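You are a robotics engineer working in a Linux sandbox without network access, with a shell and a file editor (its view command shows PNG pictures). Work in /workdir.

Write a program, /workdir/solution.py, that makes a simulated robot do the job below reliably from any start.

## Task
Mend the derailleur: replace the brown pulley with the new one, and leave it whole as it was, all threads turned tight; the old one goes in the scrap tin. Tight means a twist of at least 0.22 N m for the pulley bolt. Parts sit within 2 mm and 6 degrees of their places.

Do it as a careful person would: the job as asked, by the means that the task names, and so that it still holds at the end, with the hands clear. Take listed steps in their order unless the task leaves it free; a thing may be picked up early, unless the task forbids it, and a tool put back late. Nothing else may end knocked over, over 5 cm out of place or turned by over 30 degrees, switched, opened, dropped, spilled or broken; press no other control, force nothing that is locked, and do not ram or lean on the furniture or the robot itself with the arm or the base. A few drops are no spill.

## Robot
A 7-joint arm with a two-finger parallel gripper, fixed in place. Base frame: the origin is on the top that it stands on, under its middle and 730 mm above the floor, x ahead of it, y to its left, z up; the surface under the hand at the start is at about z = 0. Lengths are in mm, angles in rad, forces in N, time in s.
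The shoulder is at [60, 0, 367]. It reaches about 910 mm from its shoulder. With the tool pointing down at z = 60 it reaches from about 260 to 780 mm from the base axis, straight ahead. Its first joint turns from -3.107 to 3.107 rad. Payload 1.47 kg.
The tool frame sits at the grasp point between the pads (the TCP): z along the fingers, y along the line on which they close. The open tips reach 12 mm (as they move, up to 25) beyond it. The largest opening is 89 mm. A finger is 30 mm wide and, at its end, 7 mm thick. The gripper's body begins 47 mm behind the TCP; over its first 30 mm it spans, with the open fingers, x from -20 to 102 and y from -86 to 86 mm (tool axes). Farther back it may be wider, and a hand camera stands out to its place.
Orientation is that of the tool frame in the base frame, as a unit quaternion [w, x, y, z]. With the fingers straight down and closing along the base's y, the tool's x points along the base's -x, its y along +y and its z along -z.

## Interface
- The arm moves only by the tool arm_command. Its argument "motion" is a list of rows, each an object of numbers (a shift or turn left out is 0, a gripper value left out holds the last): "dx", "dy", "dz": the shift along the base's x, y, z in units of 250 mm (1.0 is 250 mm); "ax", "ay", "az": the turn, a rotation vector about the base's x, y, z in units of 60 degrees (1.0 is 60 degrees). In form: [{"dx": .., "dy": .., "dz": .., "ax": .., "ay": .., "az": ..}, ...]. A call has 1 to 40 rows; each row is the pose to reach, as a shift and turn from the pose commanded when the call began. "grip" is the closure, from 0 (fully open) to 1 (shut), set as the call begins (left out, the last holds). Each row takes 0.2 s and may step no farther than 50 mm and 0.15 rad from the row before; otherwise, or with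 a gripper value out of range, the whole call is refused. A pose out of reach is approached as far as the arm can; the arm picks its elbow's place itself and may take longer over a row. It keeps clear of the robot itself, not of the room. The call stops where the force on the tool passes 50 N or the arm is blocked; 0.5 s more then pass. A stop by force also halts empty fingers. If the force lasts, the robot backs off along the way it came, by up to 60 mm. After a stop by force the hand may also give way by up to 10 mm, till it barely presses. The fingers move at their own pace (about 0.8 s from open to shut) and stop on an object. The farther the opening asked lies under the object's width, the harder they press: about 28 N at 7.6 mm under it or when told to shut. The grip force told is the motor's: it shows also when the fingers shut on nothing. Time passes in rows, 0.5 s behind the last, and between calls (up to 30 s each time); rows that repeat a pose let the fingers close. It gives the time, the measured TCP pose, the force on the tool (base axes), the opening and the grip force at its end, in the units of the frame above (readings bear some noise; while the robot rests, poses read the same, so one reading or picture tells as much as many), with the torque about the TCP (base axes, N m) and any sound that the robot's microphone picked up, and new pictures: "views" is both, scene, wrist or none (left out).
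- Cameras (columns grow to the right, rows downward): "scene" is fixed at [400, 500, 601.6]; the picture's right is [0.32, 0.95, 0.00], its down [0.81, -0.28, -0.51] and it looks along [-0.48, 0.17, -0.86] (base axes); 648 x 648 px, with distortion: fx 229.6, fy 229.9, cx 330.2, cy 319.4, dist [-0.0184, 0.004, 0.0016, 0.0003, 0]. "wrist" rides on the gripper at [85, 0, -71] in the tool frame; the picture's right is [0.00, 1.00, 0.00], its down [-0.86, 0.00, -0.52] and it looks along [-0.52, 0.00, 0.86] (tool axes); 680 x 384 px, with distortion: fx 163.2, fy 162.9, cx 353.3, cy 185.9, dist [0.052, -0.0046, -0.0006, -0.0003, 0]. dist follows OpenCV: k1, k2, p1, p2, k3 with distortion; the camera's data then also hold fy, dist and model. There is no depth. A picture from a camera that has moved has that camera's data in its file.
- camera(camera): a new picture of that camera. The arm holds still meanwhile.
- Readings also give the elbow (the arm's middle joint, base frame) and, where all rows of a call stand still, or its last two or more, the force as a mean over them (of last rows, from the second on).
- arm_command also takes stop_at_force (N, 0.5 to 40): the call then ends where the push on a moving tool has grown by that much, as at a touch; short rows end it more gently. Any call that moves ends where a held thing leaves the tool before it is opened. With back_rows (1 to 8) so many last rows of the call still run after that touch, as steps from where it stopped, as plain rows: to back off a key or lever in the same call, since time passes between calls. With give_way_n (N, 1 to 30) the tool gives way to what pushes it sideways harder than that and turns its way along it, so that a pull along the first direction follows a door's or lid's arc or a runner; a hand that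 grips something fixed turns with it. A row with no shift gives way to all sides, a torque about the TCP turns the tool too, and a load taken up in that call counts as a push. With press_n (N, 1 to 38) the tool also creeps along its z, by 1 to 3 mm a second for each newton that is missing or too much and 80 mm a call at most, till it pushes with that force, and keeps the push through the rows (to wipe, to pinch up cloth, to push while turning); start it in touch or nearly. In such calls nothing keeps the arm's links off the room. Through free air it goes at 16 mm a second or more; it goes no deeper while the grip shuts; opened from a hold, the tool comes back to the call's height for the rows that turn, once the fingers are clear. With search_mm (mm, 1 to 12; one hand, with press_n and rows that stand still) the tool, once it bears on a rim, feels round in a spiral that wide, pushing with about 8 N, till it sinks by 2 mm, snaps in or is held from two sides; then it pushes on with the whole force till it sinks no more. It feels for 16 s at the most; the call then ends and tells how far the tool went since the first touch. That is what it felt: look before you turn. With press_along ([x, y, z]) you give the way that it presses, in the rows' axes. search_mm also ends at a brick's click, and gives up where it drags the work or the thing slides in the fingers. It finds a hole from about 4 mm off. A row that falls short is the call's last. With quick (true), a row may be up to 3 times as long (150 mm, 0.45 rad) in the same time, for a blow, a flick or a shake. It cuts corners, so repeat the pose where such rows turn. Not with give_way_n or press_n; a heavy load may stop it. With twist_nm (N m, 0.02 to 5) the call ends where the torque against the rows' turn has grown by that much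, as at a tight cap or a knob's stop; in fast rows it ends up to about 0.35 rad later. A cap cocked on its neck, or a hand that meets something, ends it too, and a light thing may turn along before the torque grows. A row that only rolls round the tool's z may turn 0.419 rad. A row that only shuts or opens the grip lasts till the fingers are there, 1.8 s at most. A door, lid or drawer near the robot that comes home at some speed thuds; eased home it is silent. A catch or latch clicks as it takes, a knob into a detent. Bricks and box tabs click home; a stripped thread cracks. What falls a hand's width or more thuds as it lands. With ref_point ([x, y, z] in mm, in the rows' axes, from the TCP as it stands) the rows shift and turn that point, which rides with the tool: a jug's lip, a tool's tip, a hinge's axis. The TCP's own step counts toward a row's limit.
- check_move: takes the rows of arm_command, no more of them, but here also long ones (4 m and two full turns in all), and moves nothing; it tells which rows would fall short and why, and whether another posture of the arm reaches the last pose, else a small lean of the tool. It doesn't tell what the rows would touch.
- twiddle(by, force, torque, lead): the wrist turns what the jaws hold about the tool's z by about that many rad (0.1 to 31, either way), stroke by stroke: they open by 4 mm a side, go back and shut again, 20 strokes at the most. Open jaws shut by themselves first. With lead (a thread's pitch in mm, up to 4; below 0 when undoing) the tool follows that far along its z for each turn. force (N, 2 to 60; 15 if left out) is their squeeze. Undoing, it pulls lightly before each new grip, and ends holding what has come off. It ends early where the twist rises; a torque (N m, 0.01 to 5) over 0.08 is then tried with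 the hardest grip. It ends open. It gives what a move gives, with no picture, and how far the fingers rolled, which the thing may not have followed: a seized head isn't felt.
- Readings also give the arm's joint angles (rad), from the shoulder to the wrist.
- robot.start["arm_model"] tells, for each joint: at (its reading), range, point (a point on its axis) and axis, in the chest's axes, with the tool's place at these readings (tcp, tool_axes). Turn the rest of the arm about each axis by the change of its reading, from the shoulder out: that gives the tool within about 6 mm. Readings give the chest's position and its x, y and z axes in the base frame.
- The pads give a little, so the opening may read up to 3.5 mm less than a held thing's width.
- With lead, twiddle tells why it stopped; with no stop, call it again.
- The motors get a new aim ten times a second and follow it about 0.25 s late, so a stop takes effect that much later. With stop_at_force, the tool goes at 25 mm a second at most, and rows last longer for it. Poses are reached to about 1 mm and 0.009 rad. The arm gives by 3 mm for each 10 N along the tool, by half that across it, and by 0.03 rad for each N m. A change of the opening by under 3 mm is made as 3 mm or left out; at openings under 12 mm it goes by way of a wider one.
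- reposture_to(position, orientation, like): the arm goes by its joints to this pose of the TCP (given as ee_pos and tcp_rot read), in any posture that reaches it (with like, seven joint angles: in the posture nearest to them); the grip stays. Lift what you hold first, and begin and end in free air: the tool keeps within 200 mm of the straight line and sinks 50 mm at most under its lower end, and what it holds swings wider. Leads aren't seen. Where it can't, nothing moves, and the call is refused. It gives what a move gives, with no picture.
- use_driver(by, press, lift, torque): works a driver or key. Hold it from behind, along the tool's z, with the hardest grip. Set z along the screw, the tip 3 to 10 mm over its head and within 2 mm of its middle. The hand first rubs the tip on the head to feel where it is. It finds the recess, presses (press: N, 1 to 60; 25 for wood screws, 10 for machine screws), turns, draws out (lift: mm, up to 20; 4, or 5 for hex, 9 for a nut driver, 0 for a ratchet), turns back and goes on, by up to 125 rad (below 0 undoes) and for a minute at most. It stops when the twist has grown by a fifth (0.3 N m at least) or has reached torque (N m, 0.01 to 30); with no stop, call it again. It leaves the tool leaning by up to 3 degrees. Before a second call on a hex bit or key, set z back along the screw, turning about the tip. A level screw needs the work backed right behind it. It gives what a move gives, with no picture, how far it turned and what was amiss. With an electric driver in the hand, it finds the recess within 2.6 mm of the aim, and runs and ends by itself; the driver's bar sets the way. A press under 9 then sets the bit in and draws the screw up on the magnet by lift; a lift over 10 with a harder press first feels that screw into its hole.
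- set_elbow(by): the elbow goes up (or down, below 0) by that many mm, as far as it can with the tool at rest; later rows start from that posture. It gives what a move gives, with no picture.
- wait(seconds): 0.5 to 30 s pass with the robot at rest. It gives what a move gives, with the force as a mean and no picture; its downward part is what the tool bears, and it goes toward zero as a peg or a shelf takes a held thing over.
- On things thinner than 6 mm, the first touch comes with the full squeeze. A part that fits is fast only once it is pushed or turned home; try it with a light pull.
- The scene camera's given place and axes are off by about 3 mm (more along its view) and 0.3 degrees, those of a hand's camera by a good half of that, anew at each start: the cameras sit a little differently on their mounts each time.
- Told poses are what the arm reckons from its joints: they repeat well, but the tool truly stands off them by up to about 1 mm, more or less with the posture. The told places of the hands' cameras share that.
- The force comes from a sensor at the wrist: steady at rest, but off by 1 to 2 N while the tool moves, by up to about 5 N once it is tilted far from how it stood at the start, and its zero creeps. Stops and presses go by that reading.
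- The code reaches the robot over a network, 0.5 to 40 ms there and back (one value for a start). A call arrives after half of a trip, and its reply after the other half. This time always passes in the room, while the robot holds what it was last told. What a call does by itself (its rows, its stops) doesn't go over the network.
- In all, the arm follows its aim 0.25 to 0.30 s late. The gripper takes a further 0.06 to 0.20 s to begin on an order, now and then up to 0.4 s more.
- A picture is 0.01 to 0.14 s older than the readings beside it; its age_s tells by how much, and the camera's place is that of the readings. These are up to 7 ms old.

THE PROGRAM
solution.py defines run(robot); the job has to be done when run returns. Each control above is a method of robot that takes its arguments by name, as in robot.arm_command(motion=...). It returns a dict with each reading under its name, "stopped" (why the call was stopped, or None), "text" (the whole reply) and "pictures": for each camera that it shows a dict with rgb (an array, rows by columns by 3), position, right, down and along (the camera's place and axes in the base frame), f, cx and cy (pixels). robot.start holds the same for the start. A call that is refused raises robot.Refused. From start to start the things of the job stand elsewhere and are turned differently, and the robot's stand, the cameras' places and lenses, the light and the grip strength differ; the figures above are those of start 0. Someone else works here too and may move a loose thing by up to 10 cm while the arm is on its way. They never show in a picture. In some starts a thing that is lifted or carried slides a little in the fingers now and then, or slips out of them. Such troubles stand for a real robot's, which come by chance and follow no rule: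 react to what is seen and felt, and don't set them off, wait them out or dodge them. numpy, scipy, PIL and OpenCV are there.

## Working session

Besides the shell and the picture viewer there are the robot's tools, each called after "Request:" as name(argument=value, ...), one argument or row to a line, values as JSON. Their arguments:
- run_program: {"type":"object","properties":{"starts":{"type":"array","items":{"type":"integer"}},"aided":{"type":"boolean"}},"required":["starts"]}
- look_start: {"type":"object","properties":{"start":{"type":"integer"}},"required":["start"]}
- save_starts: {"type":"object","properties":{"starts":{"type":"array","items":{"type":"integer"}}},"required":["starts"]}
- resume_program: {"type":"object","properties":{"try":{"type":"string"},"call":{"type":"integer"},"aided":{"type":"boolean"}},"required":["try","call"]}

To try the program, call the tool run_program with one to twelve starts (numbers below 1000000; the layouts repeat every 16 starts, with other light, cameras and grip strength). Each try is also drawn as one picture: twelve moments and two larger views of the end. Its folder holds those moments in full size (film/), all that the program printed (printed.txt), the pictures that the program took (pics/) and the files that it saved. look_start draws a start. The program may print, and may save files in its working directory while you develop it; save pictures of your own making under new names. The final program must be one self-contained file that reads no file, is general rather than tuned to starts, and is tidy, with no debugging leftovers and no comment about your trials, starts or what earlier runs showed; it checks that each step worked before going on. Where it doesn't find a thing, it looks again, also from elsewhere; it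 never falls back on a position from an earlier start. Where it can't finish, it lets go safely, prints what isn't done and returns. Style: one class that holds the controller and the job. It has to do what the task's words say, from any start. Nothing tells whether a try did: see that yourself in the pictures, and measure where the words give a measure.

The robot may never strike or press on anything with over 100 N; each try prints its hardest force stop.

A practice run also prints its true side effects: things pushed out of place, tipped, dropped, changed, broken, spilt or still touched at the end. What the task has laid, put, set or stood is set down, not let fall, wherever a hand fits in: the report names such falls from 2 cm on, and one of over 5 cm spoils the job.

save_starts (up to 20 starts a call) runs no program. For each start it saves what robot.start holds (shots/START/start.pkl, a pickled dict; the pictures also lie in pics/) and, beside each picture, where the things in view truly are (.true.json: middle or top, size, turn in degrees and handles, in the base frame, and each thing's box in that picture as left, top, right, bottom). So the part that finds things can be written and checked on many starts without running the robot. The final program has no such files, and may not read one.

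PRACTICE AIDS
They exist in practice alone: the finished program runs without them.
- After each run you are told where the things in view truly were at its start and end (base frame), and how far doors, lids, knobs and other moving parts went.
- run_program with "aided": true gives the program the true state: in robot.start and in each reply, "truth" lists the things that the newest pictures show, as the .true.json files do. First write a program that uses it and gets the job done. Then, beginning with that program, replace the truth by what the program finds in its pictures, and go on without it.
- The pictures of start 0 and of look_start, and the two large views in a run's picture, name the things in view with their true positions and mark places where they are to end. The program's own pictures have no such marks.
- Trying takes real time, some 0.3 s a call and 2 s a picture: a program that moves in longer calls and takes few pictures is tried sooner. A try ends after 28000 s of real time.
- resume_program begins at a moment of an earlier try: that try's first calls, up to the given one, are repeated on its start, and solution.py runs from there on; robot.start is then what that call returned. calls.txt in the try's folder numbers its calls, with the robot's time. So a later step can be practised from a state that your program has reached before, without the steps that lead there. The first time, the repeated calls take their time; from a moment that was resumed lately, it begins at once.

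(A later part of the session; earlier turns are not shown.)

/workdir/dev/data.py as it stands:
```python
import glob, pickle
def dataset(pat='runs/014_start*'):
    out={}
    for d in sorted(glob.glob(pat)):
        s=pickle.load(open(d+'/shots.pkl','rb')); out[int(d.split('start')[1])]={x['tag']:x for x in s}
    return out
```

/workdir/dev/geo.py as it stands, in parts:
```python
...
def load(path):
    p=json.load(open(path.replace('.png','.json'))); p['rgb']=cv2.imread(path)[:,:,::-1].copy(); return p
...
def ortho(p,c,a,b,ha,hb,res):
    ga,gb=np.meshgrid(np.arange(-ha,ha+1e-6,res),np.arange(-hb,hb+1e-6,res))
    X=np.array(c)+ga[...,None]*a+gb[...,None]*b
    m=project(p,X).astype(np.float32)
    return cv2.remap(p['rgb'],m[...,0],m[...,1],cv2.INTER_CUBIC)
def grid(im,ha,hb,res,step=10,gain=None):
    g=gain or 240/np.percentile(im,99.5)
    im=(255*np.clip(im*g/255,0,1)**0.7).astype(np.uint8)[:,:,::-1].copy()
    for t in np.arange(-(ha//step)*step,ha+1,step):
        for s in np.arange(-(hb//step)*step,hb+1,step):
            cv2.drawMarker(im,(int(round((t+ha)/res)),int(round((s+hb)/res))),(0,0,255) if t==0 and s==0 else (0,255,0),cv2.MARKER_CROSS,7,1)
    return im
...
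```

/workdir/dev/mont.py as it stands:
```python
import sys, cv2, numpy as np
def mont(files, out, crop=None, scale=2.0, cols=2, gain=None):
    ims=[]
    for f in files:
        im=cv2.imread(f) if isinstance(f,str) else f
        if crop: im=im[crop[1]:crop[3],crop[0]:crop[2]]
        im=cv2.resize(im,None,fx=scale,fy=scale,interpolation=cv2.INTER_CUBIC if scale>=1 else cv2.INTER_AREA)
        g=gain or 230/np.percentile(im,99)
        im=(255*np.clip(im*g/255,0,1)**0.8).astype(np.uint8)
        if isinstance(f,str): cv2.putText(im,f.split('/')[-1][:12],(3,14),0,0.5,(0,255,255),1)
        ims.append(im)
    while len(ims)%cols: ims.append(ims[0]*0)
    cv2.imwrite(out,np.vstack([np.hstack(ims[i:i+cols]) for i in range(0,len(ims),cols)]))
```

View /workdir/v/a.png

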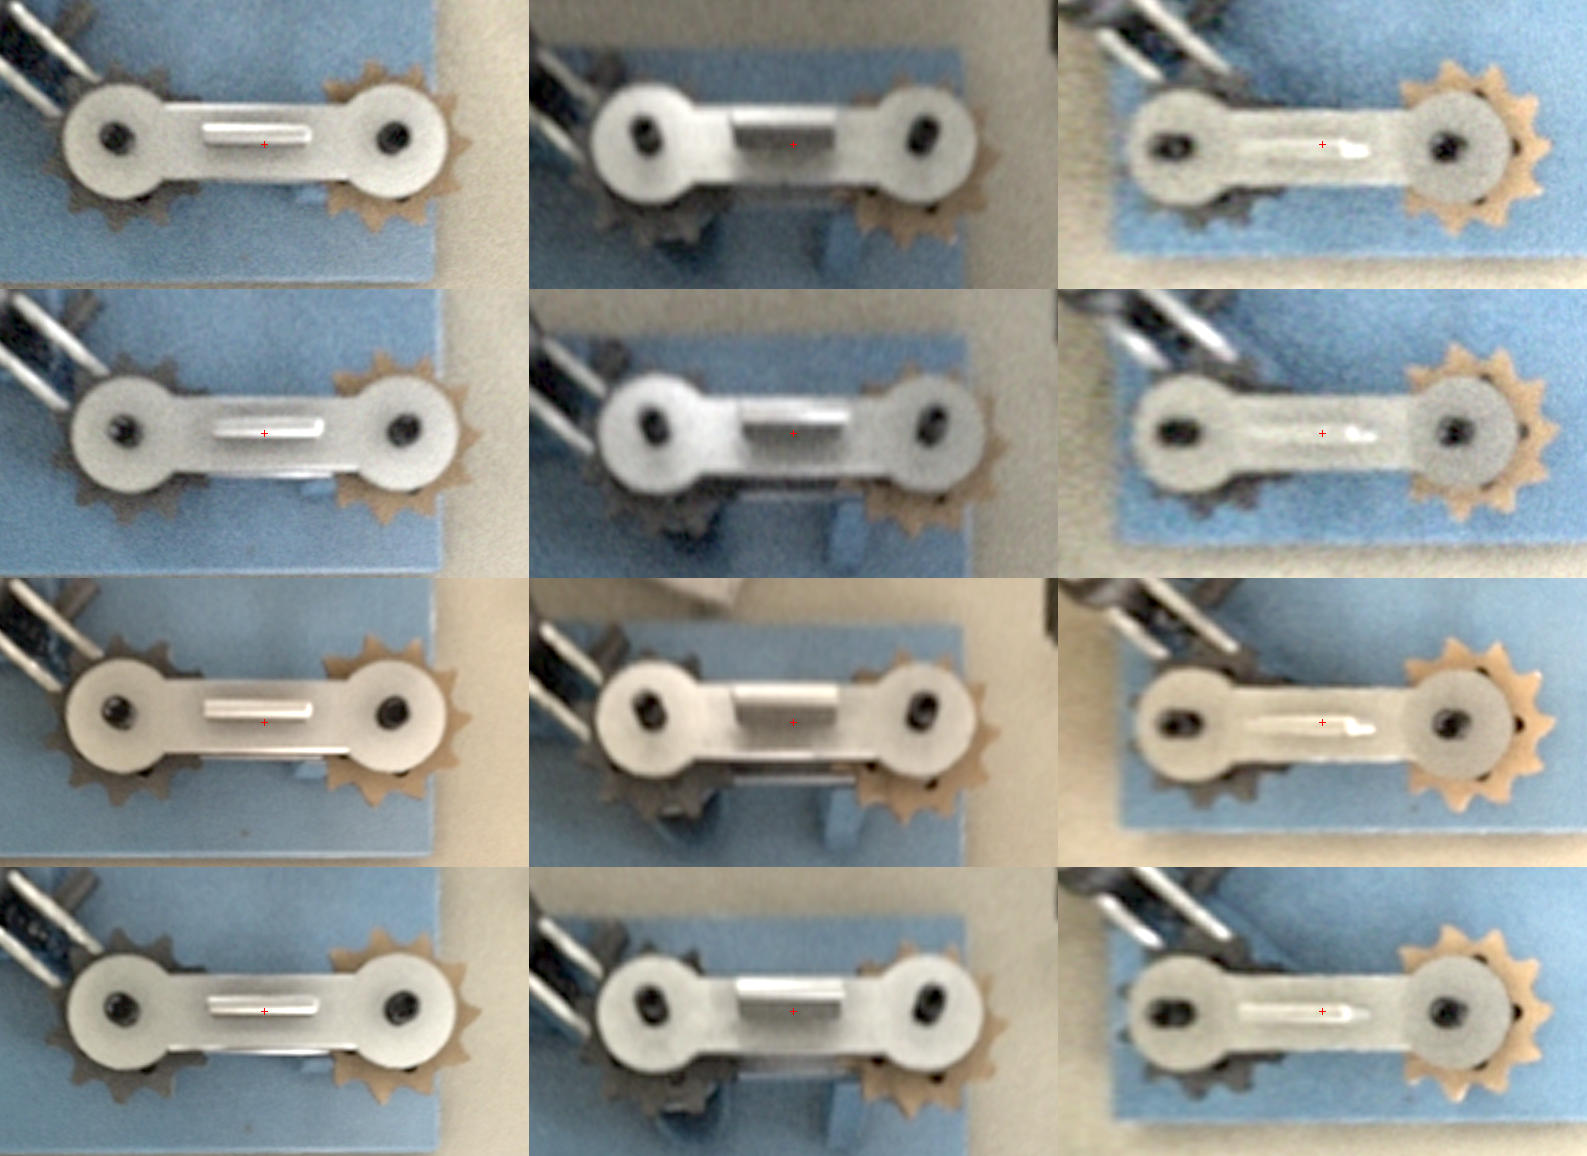

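```bash
cd /workdir; cat > dev/vis.py <<'E'
import cv2
import numpy as np
from scipy.ndimage import map_coordinates
from scipy.spatial.transform import Rotation

X, Y, Z = np.eye(3)
rad = np.radians


def unit(a):
    return a / np.maximum(np.linalg.norm(a, axis=-1, keepdims=True), 1e-9)


def turn(vector):
    return Rotation.from_rotvec(vector).as_matrix()


def rotvec(matrix):
    return Rotation.from_matrix(matrix).as_rotvec()


def wrap(angle, period=2 * np.pi):
    return (angle + period / 2) % period - period / 2


def project(view, points):
    q = (np.asarray(points, float) - view["eye"]) @ view["axes"]
    depth = np.maximum(q[..., 2], 1.0)
    x, y = np.clip(q[..., 0] / depth, -2.6, 2.6), np.clip(q[..., 1] / depth, -2.6, 2.6)
    k1, k2, p1, p2, k3 = view["dist"]
    r2 = np.minimum(x * x + y * y, 7.0)
    g = 1 + r2 * (k1 + r2 * (k2 + r2 * k3))
    return np.stack([view["f"] * (x * g + 2 * p1 * x * y + p2 * (r2 + 2 * x * x)) + view["cx"],
                     view["fy"] * (y * g + p1 * (r2 + 2 * y * y) + 2 * p2 * x * y) + view["cy"]], -1)


def sample(image, pixels):
    flat = pixels.reshape(-1, 2).astype(np.float32)
    n = len(flat)
    flat = np.vstack([flat, np.zeros((-n % 1024, 2), np.float32)]).reshape(-1, 1024, 2)
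    out = cv2.remap(image, flat, None, cv2.INTER_CUBIC, borderMode=cv2.BORDER_CONSTANT)
    return out.reshape((-1,) + image.shape[2:])[:n].reshape(pixels.shape[:-1] + image.shape[2:])


ANY = (0, 0, 0)
DARK = (-0.58, -0.58, -0.58)
BRIGHT = (0.58, 0.58, 0.58)
BLUE = (-0.8, 0, 0.7)
RED = (0.75, -0.75, 0)
YELLOW = (0.45, 0.3, -0.85)
GREEN = (-0.5, 0.8, -0.4)
WOOD = (0.7, 0, -0.8)


def outline(xy, normals, top, bottom, tint):
    n = len(xy)
    return np.column_stack([xy, np.full(n, top), normals, np.zeros(n), np.full(n, bottom), np.tile(tint, (n, 1))])


def circle(x, radius, top, bottom, tint, arc=(0, 360), y=0.0, step=1.2):
    n = max(8, int(radius * rad(arc[1] - arc[0]) / step))
    a = rad(arc[0] + (np.arange(n) + 0.5) / n * (arc[1] - arc[0]))
    d = np.column_stack([np.cos(a), np.sin(a)])
    return outline([x, y] + radius * d, d, top, bottom, tint)


def line(a, b, top, bottom, tint, step=2.5):
    a, b = np.array(a, float), np.array(b, float)
    n = max(2, int(np.linalg.norm(b - a) / step))
    d = unit(b - a)
    return outline(a + np.outer((np.arange(n) + 0.5) / n, b - a), np.tile([d[1], -d[0]], (n, 1)), top, bottom, tint)


def rectangle(x0, x1, y0, y1, top, bottom, tint, corner=3, step=2.5):
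    c = corner
    return np.vstack([line(a, b, top, bottom, tint, step) for a, b in (
        ((x0 + c, y0), (x1 - c, y0)), ((x1, y0 + c), (x1, y1 - c)), ((x1 - c, y1), (x0 + c, y1)), ((x0, y1 - c), (x0, y0 + c)))])


def silhouette(view, shape, pose):
    p, R = pose
    eye = (view["eye"] - p) @ R
    points = shape[:, :3].copy()
    near = np.sum((eye - points) * shape[:, 3:6], 1) > 0
    points[near, 2] = shape[near, 6]
    keep = np.isfinite(points[:, 2])
    points, normals = points[keep] @ R.T + p, shape[keep, 3:6] @ R.T
    at = project(view, points)
    along = unit(project(view, points + 0.2 * np.cross(R[:, 2], normals)) - at)
    out = along[:, ::-1] * [1, -1]
    out *= np.sign(np.sum(out * (project(view, points + 0.2 * normals) - at), 1))[:, None]
    h, w = view["rgb"].shape[:2]
    seen = (at[:, 0] > 4) & (at[:, 0] < w - 5) & (at[:, 1] > 4) & (at[:, 1] < h - 5)
    return points[seen], at[seen], out[seen], shape[keep, 7:][seen]


def find_edges(view, at, out, tints, span):
    s = np.arange(-span - 0.75, span + 0.76, 0.25)
    profile = sample(view["smooth"], at[:, None] + s[None, :, None] * out[:, None])
    fall = (profile[:, :-4] - profile[:, 4:])
    s = s[2:-2]
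    strength = np.where(tints.any(1)[:, None], np.einsum("nsc,nc->ns", fall, tints), np.linalg.norm(fall, axis=2))
    peak = (strength[:, 1:-1] >= strength[:, :-2]) & (strength[:, 1:-1] > strength[:, 2:])
    k = 1 + np.argmax(np.where(peak, strength[:, 1:-1] * np.exp(-0.5 * (s[1:-1] / span) ** 2), -1), 1)
    i = np.arange(len(at))
    a, b, c = strength[i, k - 1], strength[i, k], strength[i, k + 1]
    offset = s[k] + 0.25 * np.clip(0.5 * (a - c) / np.minimum(a - 2 * b + c, -1e-6), -1, 1)
    return offset, np.where(peak[i, k - 1], np.maximum(b, 0), 0)


def gradient(view, points, at, out):
    return np.column_stack([np.sum((project(view, points + 0.1 * e) - at) * out, 1) / 0.1 for e in np.eye(3)])
E
cat > dev/t1.py <<'E'
import sys; sys.path.insert(0,'dev')
from data import *; from vis import *
def mkview(s,off=np.zeros(6)):
    p=s['pic']; R=s['rot']
    v=dict(p); v['tool']=R
    v['eye']=np.array(p['position'])+R@off[:3]
    v['axes']=turn(R@off[3:])@np.array([p['right'],p['down'],p['along']]).T
    rgb=p['rgb'].astype(np.float32)
    v['smooth']=cv2.GaussianBlur(rgb,(0,0),0.6)*(100/np.median(rgb))
    return v
N=np.nan
def plate(r=14,rb=4): return np.vstack([circle(34,r,75,75,ANY,(-130,130)),circle(-34,r,75,75,ANY,(50,310)),
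   line((20,9),(-20,9),75,N,ANY),line((-20,-9),(20,-9),75,N,ANY),circle(34,rb,80,75,DARK),circle(-34,rb,80,75,DARK)])
def stand(x0=-115,x1=65,y0=-40,y1=75,top=16): return rectangle(x0,x1,y0,y1,top,9,BLUE)
def calib(shots,shape,pose,spans=(4,3,2,1.5,1.5,1.5),rotsig=0.003):
    off=np.zeros(6); p,R=pose; info=[]
    for span in spans:
        A=[];b=[];W=[];info=[]
        for s in shots:
            v=mkview(s,off)
            P,at,out,t=silhouette(v,shape,(p,R))
            o,st=find_edges(v,at,out,t,span)
            g=gradient(v,P,at,out)
            J=np.column_stack([g,np.cross(P-p,g)[:,2],-g@v['tool'],-np.cross(P-v['eye'],g)@v['tool']])
            A.append(J);b.append(o);W.append(st**2/(st**2+12**2)); info.append((P,o,st,g))
        A=np.vstack(A);b=np.concatenate(b);W=np.concatenate(W)
        sig=np.array([10,10,1e-3,0.1,1.5,1.5,1.5,rotsig,rotsig,rotsig]); x0=np.r_[0,0,0,0,off]
        d=np.zeros(10)
        for it in range(5):
            r=b-A@d; w=W/(1+(r/(0.3*span))**2)/0.6**2
            d=np.linalg.solve(A.T@(A*w[:,None])+np.diag(sig**-2.),A.T@(w*b)-x0/sig**2)
        p=p+d[:3];R=turn(Z*d[3])@R;off=off+d[4:]
    r=b-A@d
    return (p,R),off,np.median(abs(r[W>0.5])),info
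if __name__=='__main__':
  D=dataset()
  np.set_printoptions(precision=2,suppress=True,linewidth=200)
  for s in D:
    C=np.array([t['centre'] for t in D[s]['survey']['truth'] if t['name']=='cage plate'][0])*[1,1,0]
    pose=(C,turn(Z*rad(135)))
    print(s,C[:2])
    for tags in (['obl45','obl-45','obl135'],['top45','top135','top-45'],['obl45','obl-45','obl135','top45','top135','top-45','mid']):
        (p,R),off,m,info=calib([D[s][t] for t in tags],plate(),pose)
        print('   ',(p-C)[:2],'%.2f'%np.degrees(wrap(np.arctan2(R[1,0],R[0,0])-rad(135))),off[:3],np.degrees(off[3:]),'%.2f'%m)
E
python3 dev/t1.py
```

```text
16 [208. 513.]
    [ 0.93 -0.92] -0.06 [ 0.26 -0.64 -0.07] [ 0.08 -0.03  0.01] 0.27
    [ 1.02 -0.84] 0.01 [ 1.12 -1.03 -0.27] [-0.02 -0.04 -0.06] 0.25
    [ 1.   -0.88] 0.04 [ 1.48 -0.72 -0.24] [ 0.11 -0.26 -0.09] 0.30
17 [315. 477.]
    [-0.36  0.19] -0.01 [-0.67 -0.46 -2.29] [ 0.13 -0.08  0.01] 0.19
    [-0.5   0.29] -0.08 [-0.44 -0.42 -2.31] [0.1  0.06 0.07] 0.18
    [-0.45  0.22] -0.10 [-0.25 -0.14 -2.59] [ 0.21 -0.07  0.11] 0.24
18 [244. 548.]
    [-0.02 -0.15] 0.24 [-0.77  0.12  0.73] [ 0.08 -0.01 -0.  ] 0.30
    [-0.3  -0.32] 0.17 [-0.48 -0.02  0.61] [-0.04 -0.03 -0.03] 0.31
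    [-0.2  -0.24] 0.12 [-0.53  0.2   0.48] [ 0.05 -0.01  0.11] 0.32
20 [279. 513.]
    [0.23 0.1 ] 0.11 [ 0.55  0.88 -1.42] [ 0.12 -0.08 -0.01] 0.39
    [0.45 0.27] -0.05 [ 0.88 -0.34 -1.11] [-0.07  0.08 -0.13] 0.37
    [0.44 0.08] 0.44 [ 0.86  0.23 -1.62] [ 0.15  0.01 -0.42] 0.41
21 [315. 407.]
    [-0.18 -0.87] -0.09 [ 1.21 -0.89 -1.56] [ 0.13 -0.14  0.02] 0.28
    [-0.28 -0.64] -0.09 [ 1.36 -1.7  -1.61] [ 0.06  0.05 -0.03] 0.22
    [-0.19 -0.78] 0.26 [ 1.75 -1.57 -1.81] [ 0.11 -0.16 -0.35] 0.27
23 [314. 477.]
    [ 1.2  -0.25] 0.18 [-0.25  0.23  0.31] [-0.02  0.05 -0.  ] 0.26
    [ 1.36 -0.29] 0.21 [0.65 0.24 0.87] [-0.07 -0.1  -0.05] 0.34
    [ 1.22 -0.17] -0.00 [0.85 0.32 0.97] [-0.01 -0.38  0.05] 0.32
24 [314. 477.]
    [0.32 1.3 ] -0.05 [-1.8   1.88  1.96] [-0.07 -0.05 -0.02] 0.14
    [0.37 1.27] 0.00 [-1.71  1.45  2.14] [-0.14  0.02 -0.11] 0.10
    [0.37 1.26] 0.14 [-1.15  1.62  2.18] [-0.06 -0.27 -0.22] 0.15
25 [314. 477.]
    [0.93 0.51] 0.11 [-0.37 -0.38  1.16] [-0.02 -0.07  0.  ] 0.30
    [1.21 0.86] 0.16 [-0.1  -0.42  1.39] [-0.02  0.04 -0.07] 0.25
    [1.08 0.67] 0.06 [ 0.3  -0.68  1.43] [-0.15 -0.25  0.01] 0.32
26 [315. 407.]
    [-1.67 -0.35] 0.16 [-2.09 -0.47  0.97] [0.2  0.01 0.01] 0.26
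    [-0.92 -0.19] -0.32 [-1.32 -0.48  1.88] [ 0.24 -0.03  0.52] 0.19
    [-0.89 -0.33] -0.13 [-1.03 -1.64  1.41] [-0.31 -0.17  0.24] 0.28
28 [244. 548.]
    [ 0.38 -0.07] -0.10 [-2.24  0.96  1.24] [-0.12 -0.11 -0.03] 0.17
    [0.01 0.18] 0.08 [-1.68  0.75  1.02] [-0.08 -0.1  -0.13] 0.16
    [0.12 0.11] 0.11 [-1.51  1.01  0.87] [ 0.03 -0.2  -0.17] 0.22
29 [279. 442.]
    [-0.75  1.16] 0.44 [ 0.26 -0.26 -0.02] [0.11 0.03 0.02] 0.26
    [-0.43  0.59] 0.23 [ 1.05  0.09 -0.02] [ 0.03 -0.13  0.14] 0.23
    [-0.54  0.8 ] 0.04 [ 1.53 -0.18  0.19] [-0.08 -0.4   0.29] 0.28
31 [244. 548.]
    [-0.37 -0.82] -0.08 [ 3.63  2.1  -1.92] [-0.05  0.06 -0.04] 0.28
    [-0.49 -0.45] -0.18 [ 4.03  1.62 -2.08] [-0.08  0.08  0.01] 0.27
    [-0.43 -0.62] 0.11 [ 3.98  1.47 -2.13] [-0.15  0.06 -0.27] 0.30
```

```bash
cd /workdir; cat > dev/t2.py <<'E'
import sys; sys.path.insert(0,'dev')
from t1 import *
import matplotlib; matplotlib.use('Agg'); import matplotlib.pyplot as plt
D=dataset()
tags=['obl45','obl-45','obl135','top45','top135','top-45']
fig,ax=plt.subplots(3,2,figsize=(16,10)); ax=ax.ravel()
for s in D:
    C=np.array([t['centre'] for t in D[s]['survey']['truth'] if t['name']=='cage plate'][0])*[1,1,0]
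    (p,R),off,m,info=calib([D[s][t] for t in tags],plate(),(C,turn(Z*rad(135))))
    for a,t,(P,o,st,g) in zip(ax,tags,info):
        gg=g.copy(); gg[:,2]=0
        Q=(P+gg*(o/np.sum(gg*gg,1))[:,None]-p)@R; P=(P-p)@R
        Q=P+(Q-P)*2
        a.scatter(Q[:,0],Q[:,1],s=np.clip(st,0,40)/8,c='b',alpha=.4); a.plot(P[:,0],P[:,1],'r.',ms=2); a.set_title(t); a.set_aspect('equal'); a.set_xlim(-55,55); a.set_ylim(-20,20)
plt.tight_layout(); plt.savefig('v/a.png',dpi=100)
E
python3 dev/t2.py
```

```text
Traceback (most recent call last):
  File "/workdir/dev/t2.py", line 3, in <module>
    import matplotlib; matplotlib.use('Agg'); import matplotlib.pyplot as plt
    ^^^^^^^^^^^^^^^^^
ModuleNotFoundError: No module named 'matplotlib'
```

View /workdir/v/a.png

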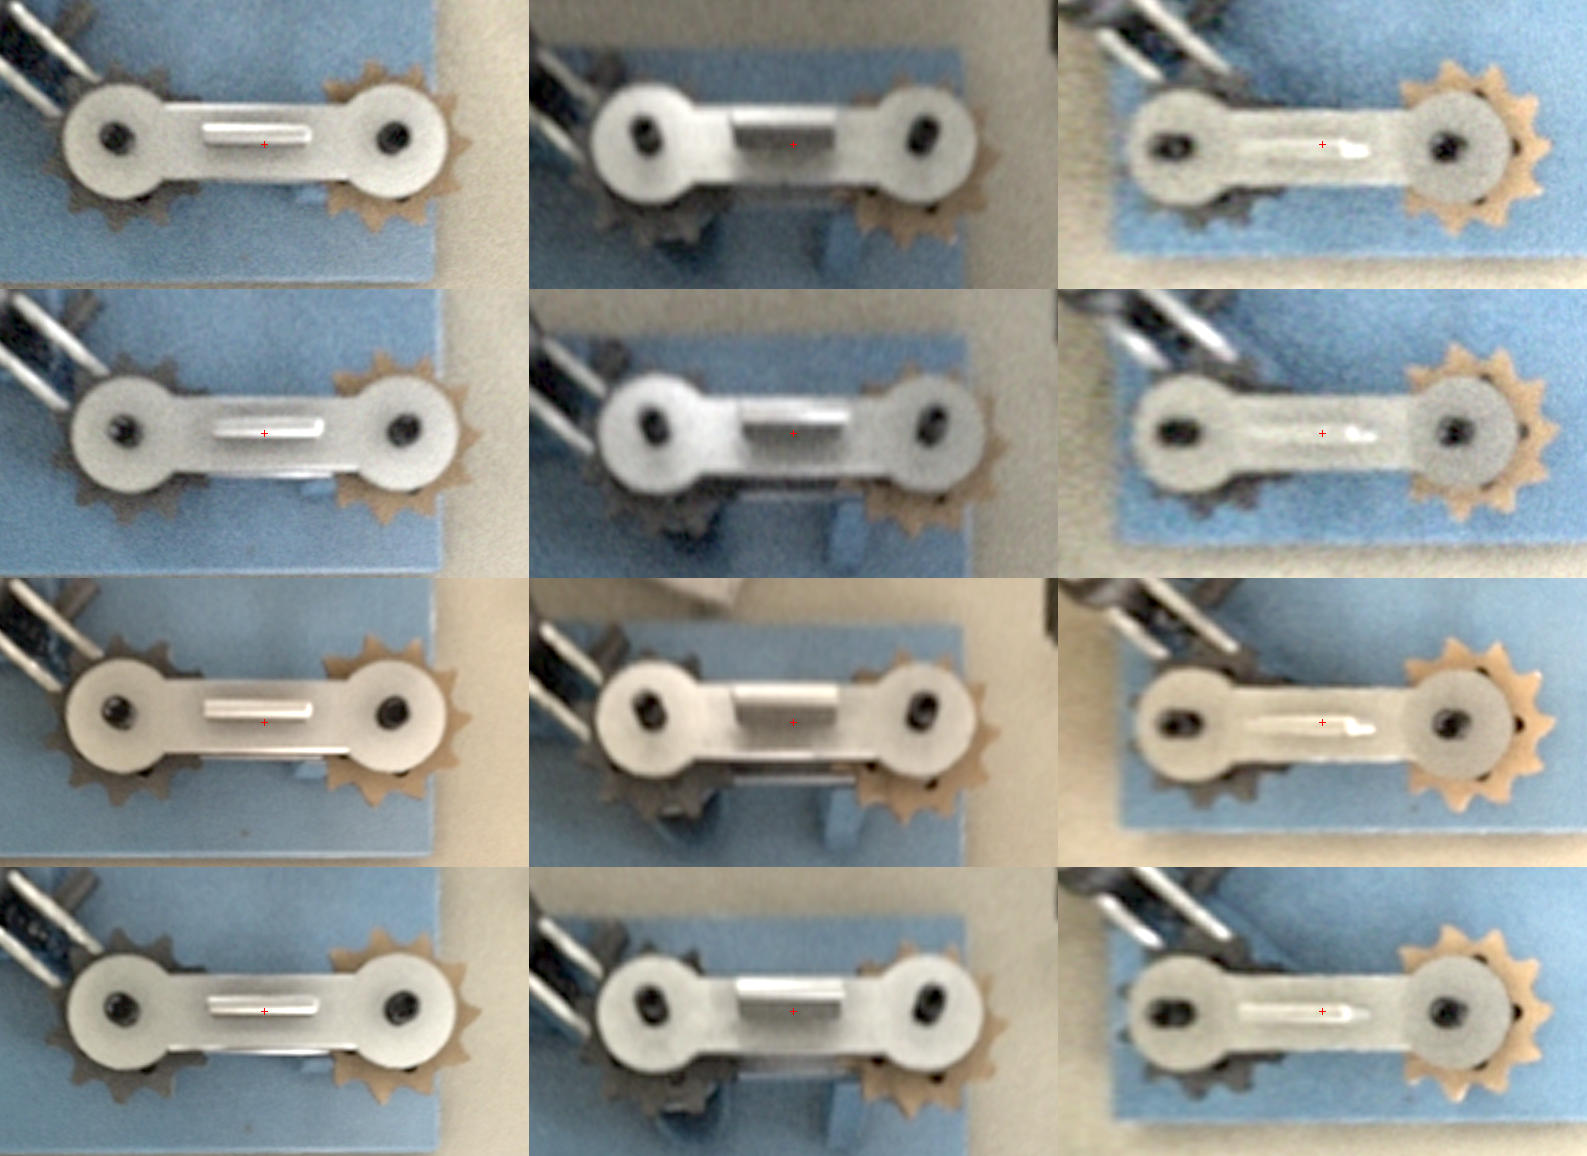

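```bash
cd /workdir; cat > dev/t2.py <<'E'
import sys; sys.path.insert(0,'dev')
from t1 import *
D=dataset()
tags=['obl45','obl-45','obl135','top45','top135','top-45']
ims=[np.full((260,700,3),255,np.uint8) for t in tags]
for s in D:
    C=np.array([t['centre'] for t in D[s]['survey']['truth'] if t['name']=='cage plate'][0])*[1,1,0]
    (p,R),off,m,info=calib([D[s][t] for t in tags],plate(),(C,turn(Z*rad(135))))
    for a,t,(P,o,st,g) in zip(ims,tags,info):
        gg=g.copy(); gg[:,2]=0
        Q=(P+gg*(o/np.sum(gg*gg,1))[:,None]-p)@R; P=(P-p)@R
        Q=P+(Q-P)*3
        for q,pp,k in zip(Q,P,st):
            if k>6: cv2.circle(a,(int(350+6*q[0]),int(130-6*q[1])),1,(255,0,0),-1)
            cv2.circle(a,(int(350+6*pp[0]),int(130-6*pp[1])),1,(0,0,255),-1)
        cv2.putText(a,t,(5,15),0,.5,(0,0,0))
cv2.imwrite('v/a.png',np.vstack([np.hstack(ims[i:i+2]) for i in (0,2,4)]))
E
python3 dev/t2.py
```

```text
(no output)
```

View /workdir/v/a.png

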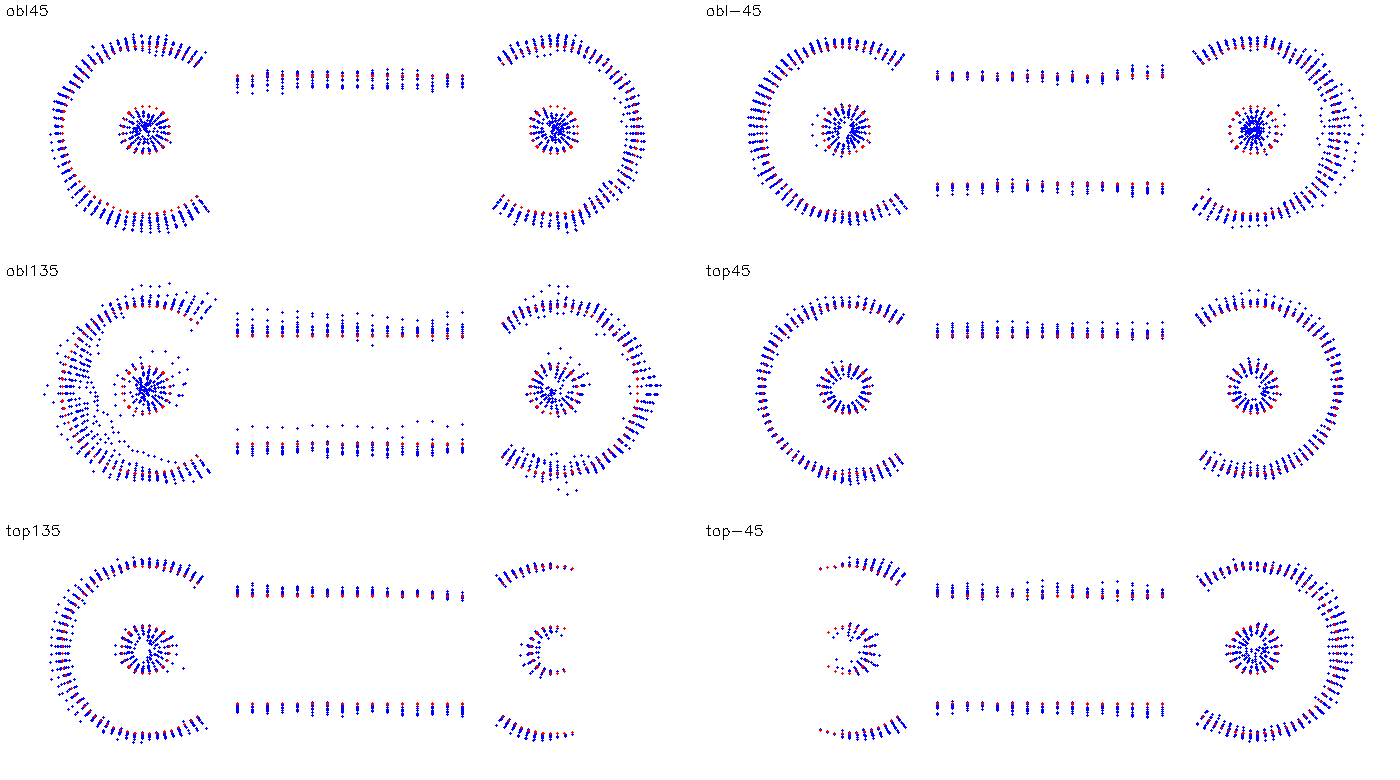

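```bash
cd /workdir; cat > dev/t3.py <<'E'
import sys; sys.path.insert(0,'dev')
import t1
from t1 import *
D=dataset()
np.set_printoptions(precision=2,suppress=True,linewidth=200)
for gam in (1,1.5,2.2):
  def mkview(s,off=np.zeros(6)):
    p=s['pic']; R=s['rot']
    v=dict(p); v['tool']=R
    v['eye']=np.array(p['position'])+R@off[:3]
    v['axes']=turn(R@off[3:])@np.array([p['right'],p['down'],p['along']]).T
    if 'sm%g'%gam not in p:
        rgb=p['rgb'].astype(np.float32)
        p['sm%g'%gam]=cv2.GaussianBlur((rgb/np.median(rgb))**gam*100/gam,(0,0),0.6)
    v['smooth']=p['sm%g'%gam]
    return v
  t1.mkview=mkview
  res=[];dd=[]
  for s in D:
    C=np.array([t['centre'] for t in D[s]['survey']['truth'] if t['name']=='cage plate'][0])*[1,1,0]
    pose=(C,turn(Z*rad(135)))
    o=[]
    for tags in (['obl45','obl-45','obl135'],['top45','top135','top-45']):
        (p,R),off,m,info=calib([D[s][t] for t in tags],plate(),pose,rotsig=1e-5)
        o.append(np.r_[p[:2],off[:3]]); 
        P,oo,st,g=info[0]; L=(P-p)@R; r=np.hypot(abs(L[:,0])-34,L[:,1])
        res.append([m,np.median(oo[abs(r-14)<.1]),np.median(oo[abs(r-4)<.1])])
    dd.append(o[1]-o[0])
  res=np.array(res);dd=np.array(dd)
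  print(gam,res[0::2].mean(0),res[1::2].mean(0),res[1::2].std(0),'top-obl',dd.mean(0),dd.std(0))
for s in list(D)[:4]:
    for t in ['obl45','obl135','top135']:
        x=D[s][t]; print(s,t,x['pic']['age_s'],(np.array(x['pic']['position'])-x['pos'])@x['rot'],np.array(x['pic']['right'])@x['rot']*100,np.array(x['pic']['along'])@x['rot']*100)
E
python3 dev/t3.py
```

```text
1 [ 0.26  0.13 -0.56] [ 0.25  0.04 -0.34] [0.07 0.05 0.15] top-obl [ 0.07  0.08  0.52 -0.15  0.18] [0.31 0.25 0.17 0.36 0.32]
1.5 [ 0.2   0.05 -0.3 ] [ 0.2   0.02 -0.14] [0.06 0.03 0.09] top-obl [ 0.09  0.04  0.3  -0.16  0.23] [0.32 0.27 0.2  0.36 0.29]
2.2 [ 0.16 -0.03 -0.06] [ 0.19 -0.05  0.08] [0.06 0.05 0.03] top-obl [ 0.07  0.04  0.08 -0.16  0.28] [0.33 0.28 0.26 0.36 0.27]
16 obl45 0.024 [ 85.38   0.06 -71.68] [ -0.23 100.    -0.06] [-51.56  -0.07  85.69]
16 obl135 0.039 [ 85.24   0.24 -71.47] [ -0.04 100.    -0.02] [-51.66  -0.    85.63]
16 top135 0.046 [ 84.56   0.5  -71.19] [ -0.18 100.    -0.02] [-51.85  -0.08  85.51]
17 obl45 0.085 [ 84.95  -0.15 -71.42] [  0.06 100.    -0.15] [-51.64   0.16  85.64]
17 obl135 0.072 [ 85.72  -0.44 -71.32] [  0.25 100.01   0.04] [-51.72   0.09  85.59]
17 top135 0.06 [ 85.41  -0.35 -71.29] [ -0.04 100.     0.08] [-51.87  -0.08  85.5 ]
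18 obl45 0.029 [ 84.73   0.37 -71.36] [ -0.02 100.     0.12] [-51.72  -0.11  85.59]
18 obl135 0.015 [ 84.71  -0.21 -71.45] [ -0.01 100.     0.01] [-51.62  -0.02  85.65]
18 top135 0.043 [ 84.75  -0.18 -71.13] [ -0.13 100.     0.04] [-51.7   -0.09  85.6 ]
20 obl45 0.084 [ 85.35   0.23 -71.35] [ -0.12 100.     0.07] [-51.57  -0.13  85.68]
20 obl135 0.092 [ 85.35   0.03 -71.31] [ -0.06 100.01  -0.15] [-51.62   0.11  85.64]
20 top135 0.088 [ 85.03   0.47 -71.46] [ 0.04 99.99 -0.08] [-51.75   0.08  85.58]
```

```bash
cd /workdir; python3 - <<'E'
import sys; sys.path.insert(0,'dev')
import pickle,glob
from mont import *
ims=[]
for r in ['007','008','009','010','011','012']:
    try: S=pickle.load(open(glob.glob('runs/%s_*/shots.pkl'%r)[0],'rb'))
    except Exception as e: print(r,e); continue
    for i,s in enumerate(S):
        if s['pic']['rgb'].shape[1]!=680: continue
        print(r,i,s['tag'],s['pos'],s['width'])
        im=s['pic']['rgb'][:,:,::-1].copy()[70:290,233:473].copy(); cv2.putText(im,'%s %d %s'%(r,i,s['tag']),(2,10),0,.35,(0,160,160)); ims.append(im)
mont(ims[:30],'v/a.png',scale=1.15,cols=6)
E
```

```text
007 0 key over hole [ 81.3 668.1 142.2] 16.1
007 1 over bolt [220.4 572.2 125. ] 21.7
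007 2 at bolt [219.9 572.5 101.6] 21.7
007 3 gripped bolt [219.8 572.4 101.5] 8.0
008 0 searched [ 80.8 671.1 109. ] 16.1
008 1 lifted bolt [220.  572.4 126.9] 8.0
008 2 over rack [314.1 676.   62.1] 8.0
008 3 in rack [314.9 673.7  47. ] 8.0
008 4 lifted bolt [268.6 524.4 126.5] 8.0
008 5 over rack [342.7 647.3  61.7] 8.0
008 6 in rack [342.9 646.9  45.9] 8.0
009 0 plate [244.4 547.1 130. ] 19.2
009 1 lifted plate [244.1 547.9 125.8] 3.8
009 2 plate low [346.9 566.1  49.9] 3.8
009 3 brown [219.8 572.6 115.1] 62.3
009 4 brown gripped [220.2 572.5  85.4] 45.5
009 5 brown lifted [220.2 572.5 110.4] 45.5
009 6 tin [455.7 448.5 130.4] 56.3
009 7 over new [193.6 735.5  70.5] 62.3
009 8 at new [193.2 734.5  39.3] 62.3
009 9 new gripped [193.4 734.4  39.3] 44.8
009 10 new lifted [193.2 734.3  64.7] 44.8
009 11 over seat [218.2 568.  126.5] 44.8
009 12 over seat [218.8 567.9  92.5] 44.8
010 0 seat [247.8 559.   89.9] 62.3
010 1 seat [220.  572.9  91.7] 62.3
010 2 over new [196.9 735.6  70.1] 62.3
010 3 new lifted [196.4 735.3  85.5] 45.1
010 4 over seat [221.5 569.1 127.1] 45.1
011 0 pressed [221.8 568.3  85. ] 45.1
011 1 plate on board [347.3 566.3  60.1] 19.9
011 2 plate over [245.  549.1 124.8] 3.8
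011 3 plate on [242.8 547.9 130.1] 19.9
011 4 bolt over [219.6 570.6 134.1] 7.3
011 5 bolt over [267.8 524.1 130.7] 8.0
012 0 key [ 82.9 670.1 161.4] 39.9
012 1 lifted [ 81.  668.9 189.9] 15.7
012 2 driven [220.2 571.8 171.6] 15.7
012 3 driven [219.8 572.1 164.4] 16.1
```

View /workdir/v/a.png

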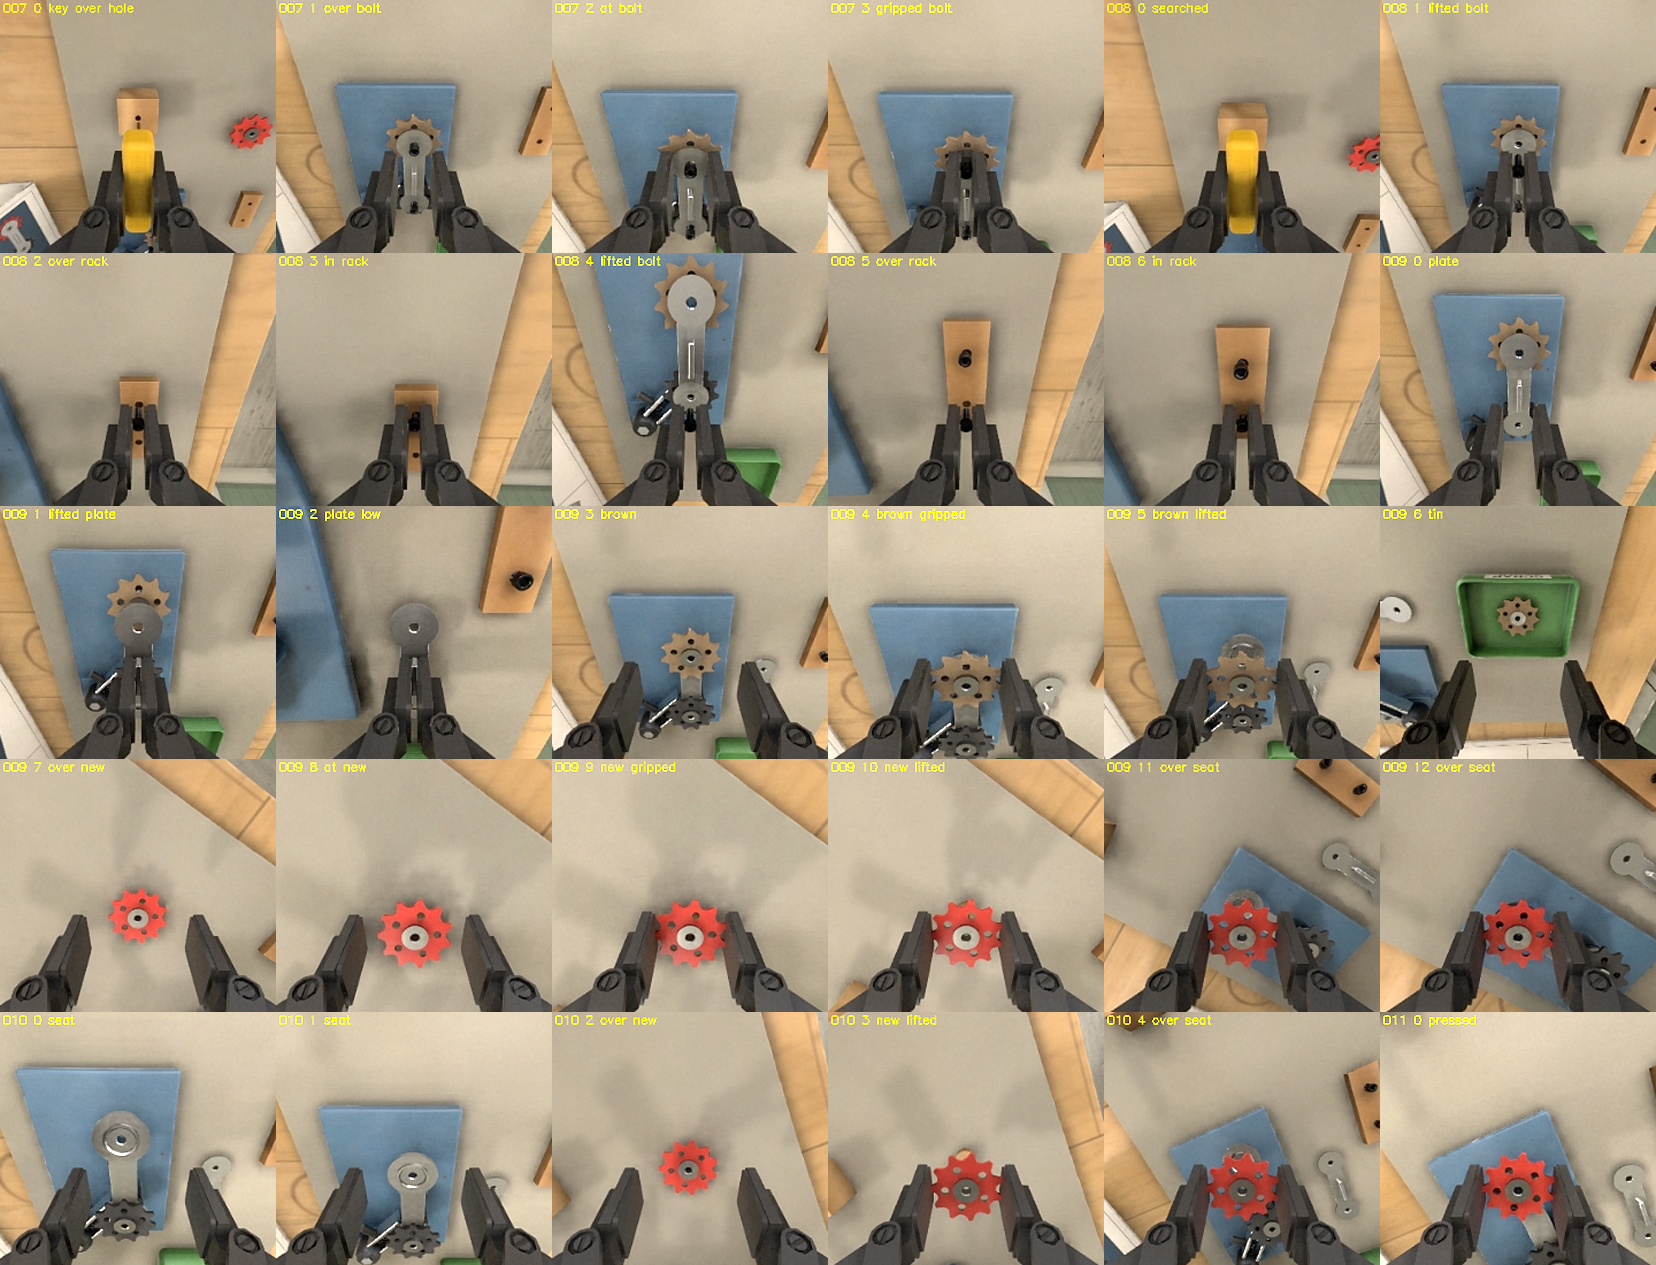

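```bash
cd /workdir; python3 - <<'E'
import sys; sys.path.insert(0,'dev')
import pickle,glob
from mont import *; from geo import *
S={r:pickle.load(open(glob.glob('runs/%s_*/shots.pkl'%r)[0],'rb')) for r in ['007','008','009','010','011','012']}
W=lambda r:[s for s in S[r]]
C=np.array([244,548,0.])
def o(r,i,c,h=30): 
    return grid(ortho(S[r][i]['pic'],c,U,V,h,h,h/150),h,h,h/150,step=10)
ims=[o('009',7,C+170*U+100*V+27*Z),o('009',8,C+170*U+100*V+27*Z),o('010',0,C+34*U+64*Z),o('010',1,C+34*U+64*Z),o('009',3,C+34*U+72*Z),
 o('008',4,C+34*U+75*Z),o('009',0,C+34*U+75*Z),o('011',1,C-26*U+85*V+14*Z),o('010',0,C-34*U+72*Z),o('008',5,C+40*U+140*V+19*Z)]
def z(r,i,x,y):
    im=S[r][i]['pic']['rgb'][y-21:y+22,x-21:x+22]; im=cv2.resize(im,(301,301),interpolation=cv2.INTER_CUBIC); return (255*np.clip(im/np.percentile(im,99),0,1)**.7).astype(np.uint8)[:,:,::-1]
ims+=[z('007',0,353,180),z('012',1,353,180),z('008',2,353,210),z('008',4,353,210),z('011',4,353,210)]
cv2.imwrite('v/a.png',np.vstack([np.hstack(ims[i:i+5]) for i in (0,5,10)]))
E
```

```text
(no output)
```

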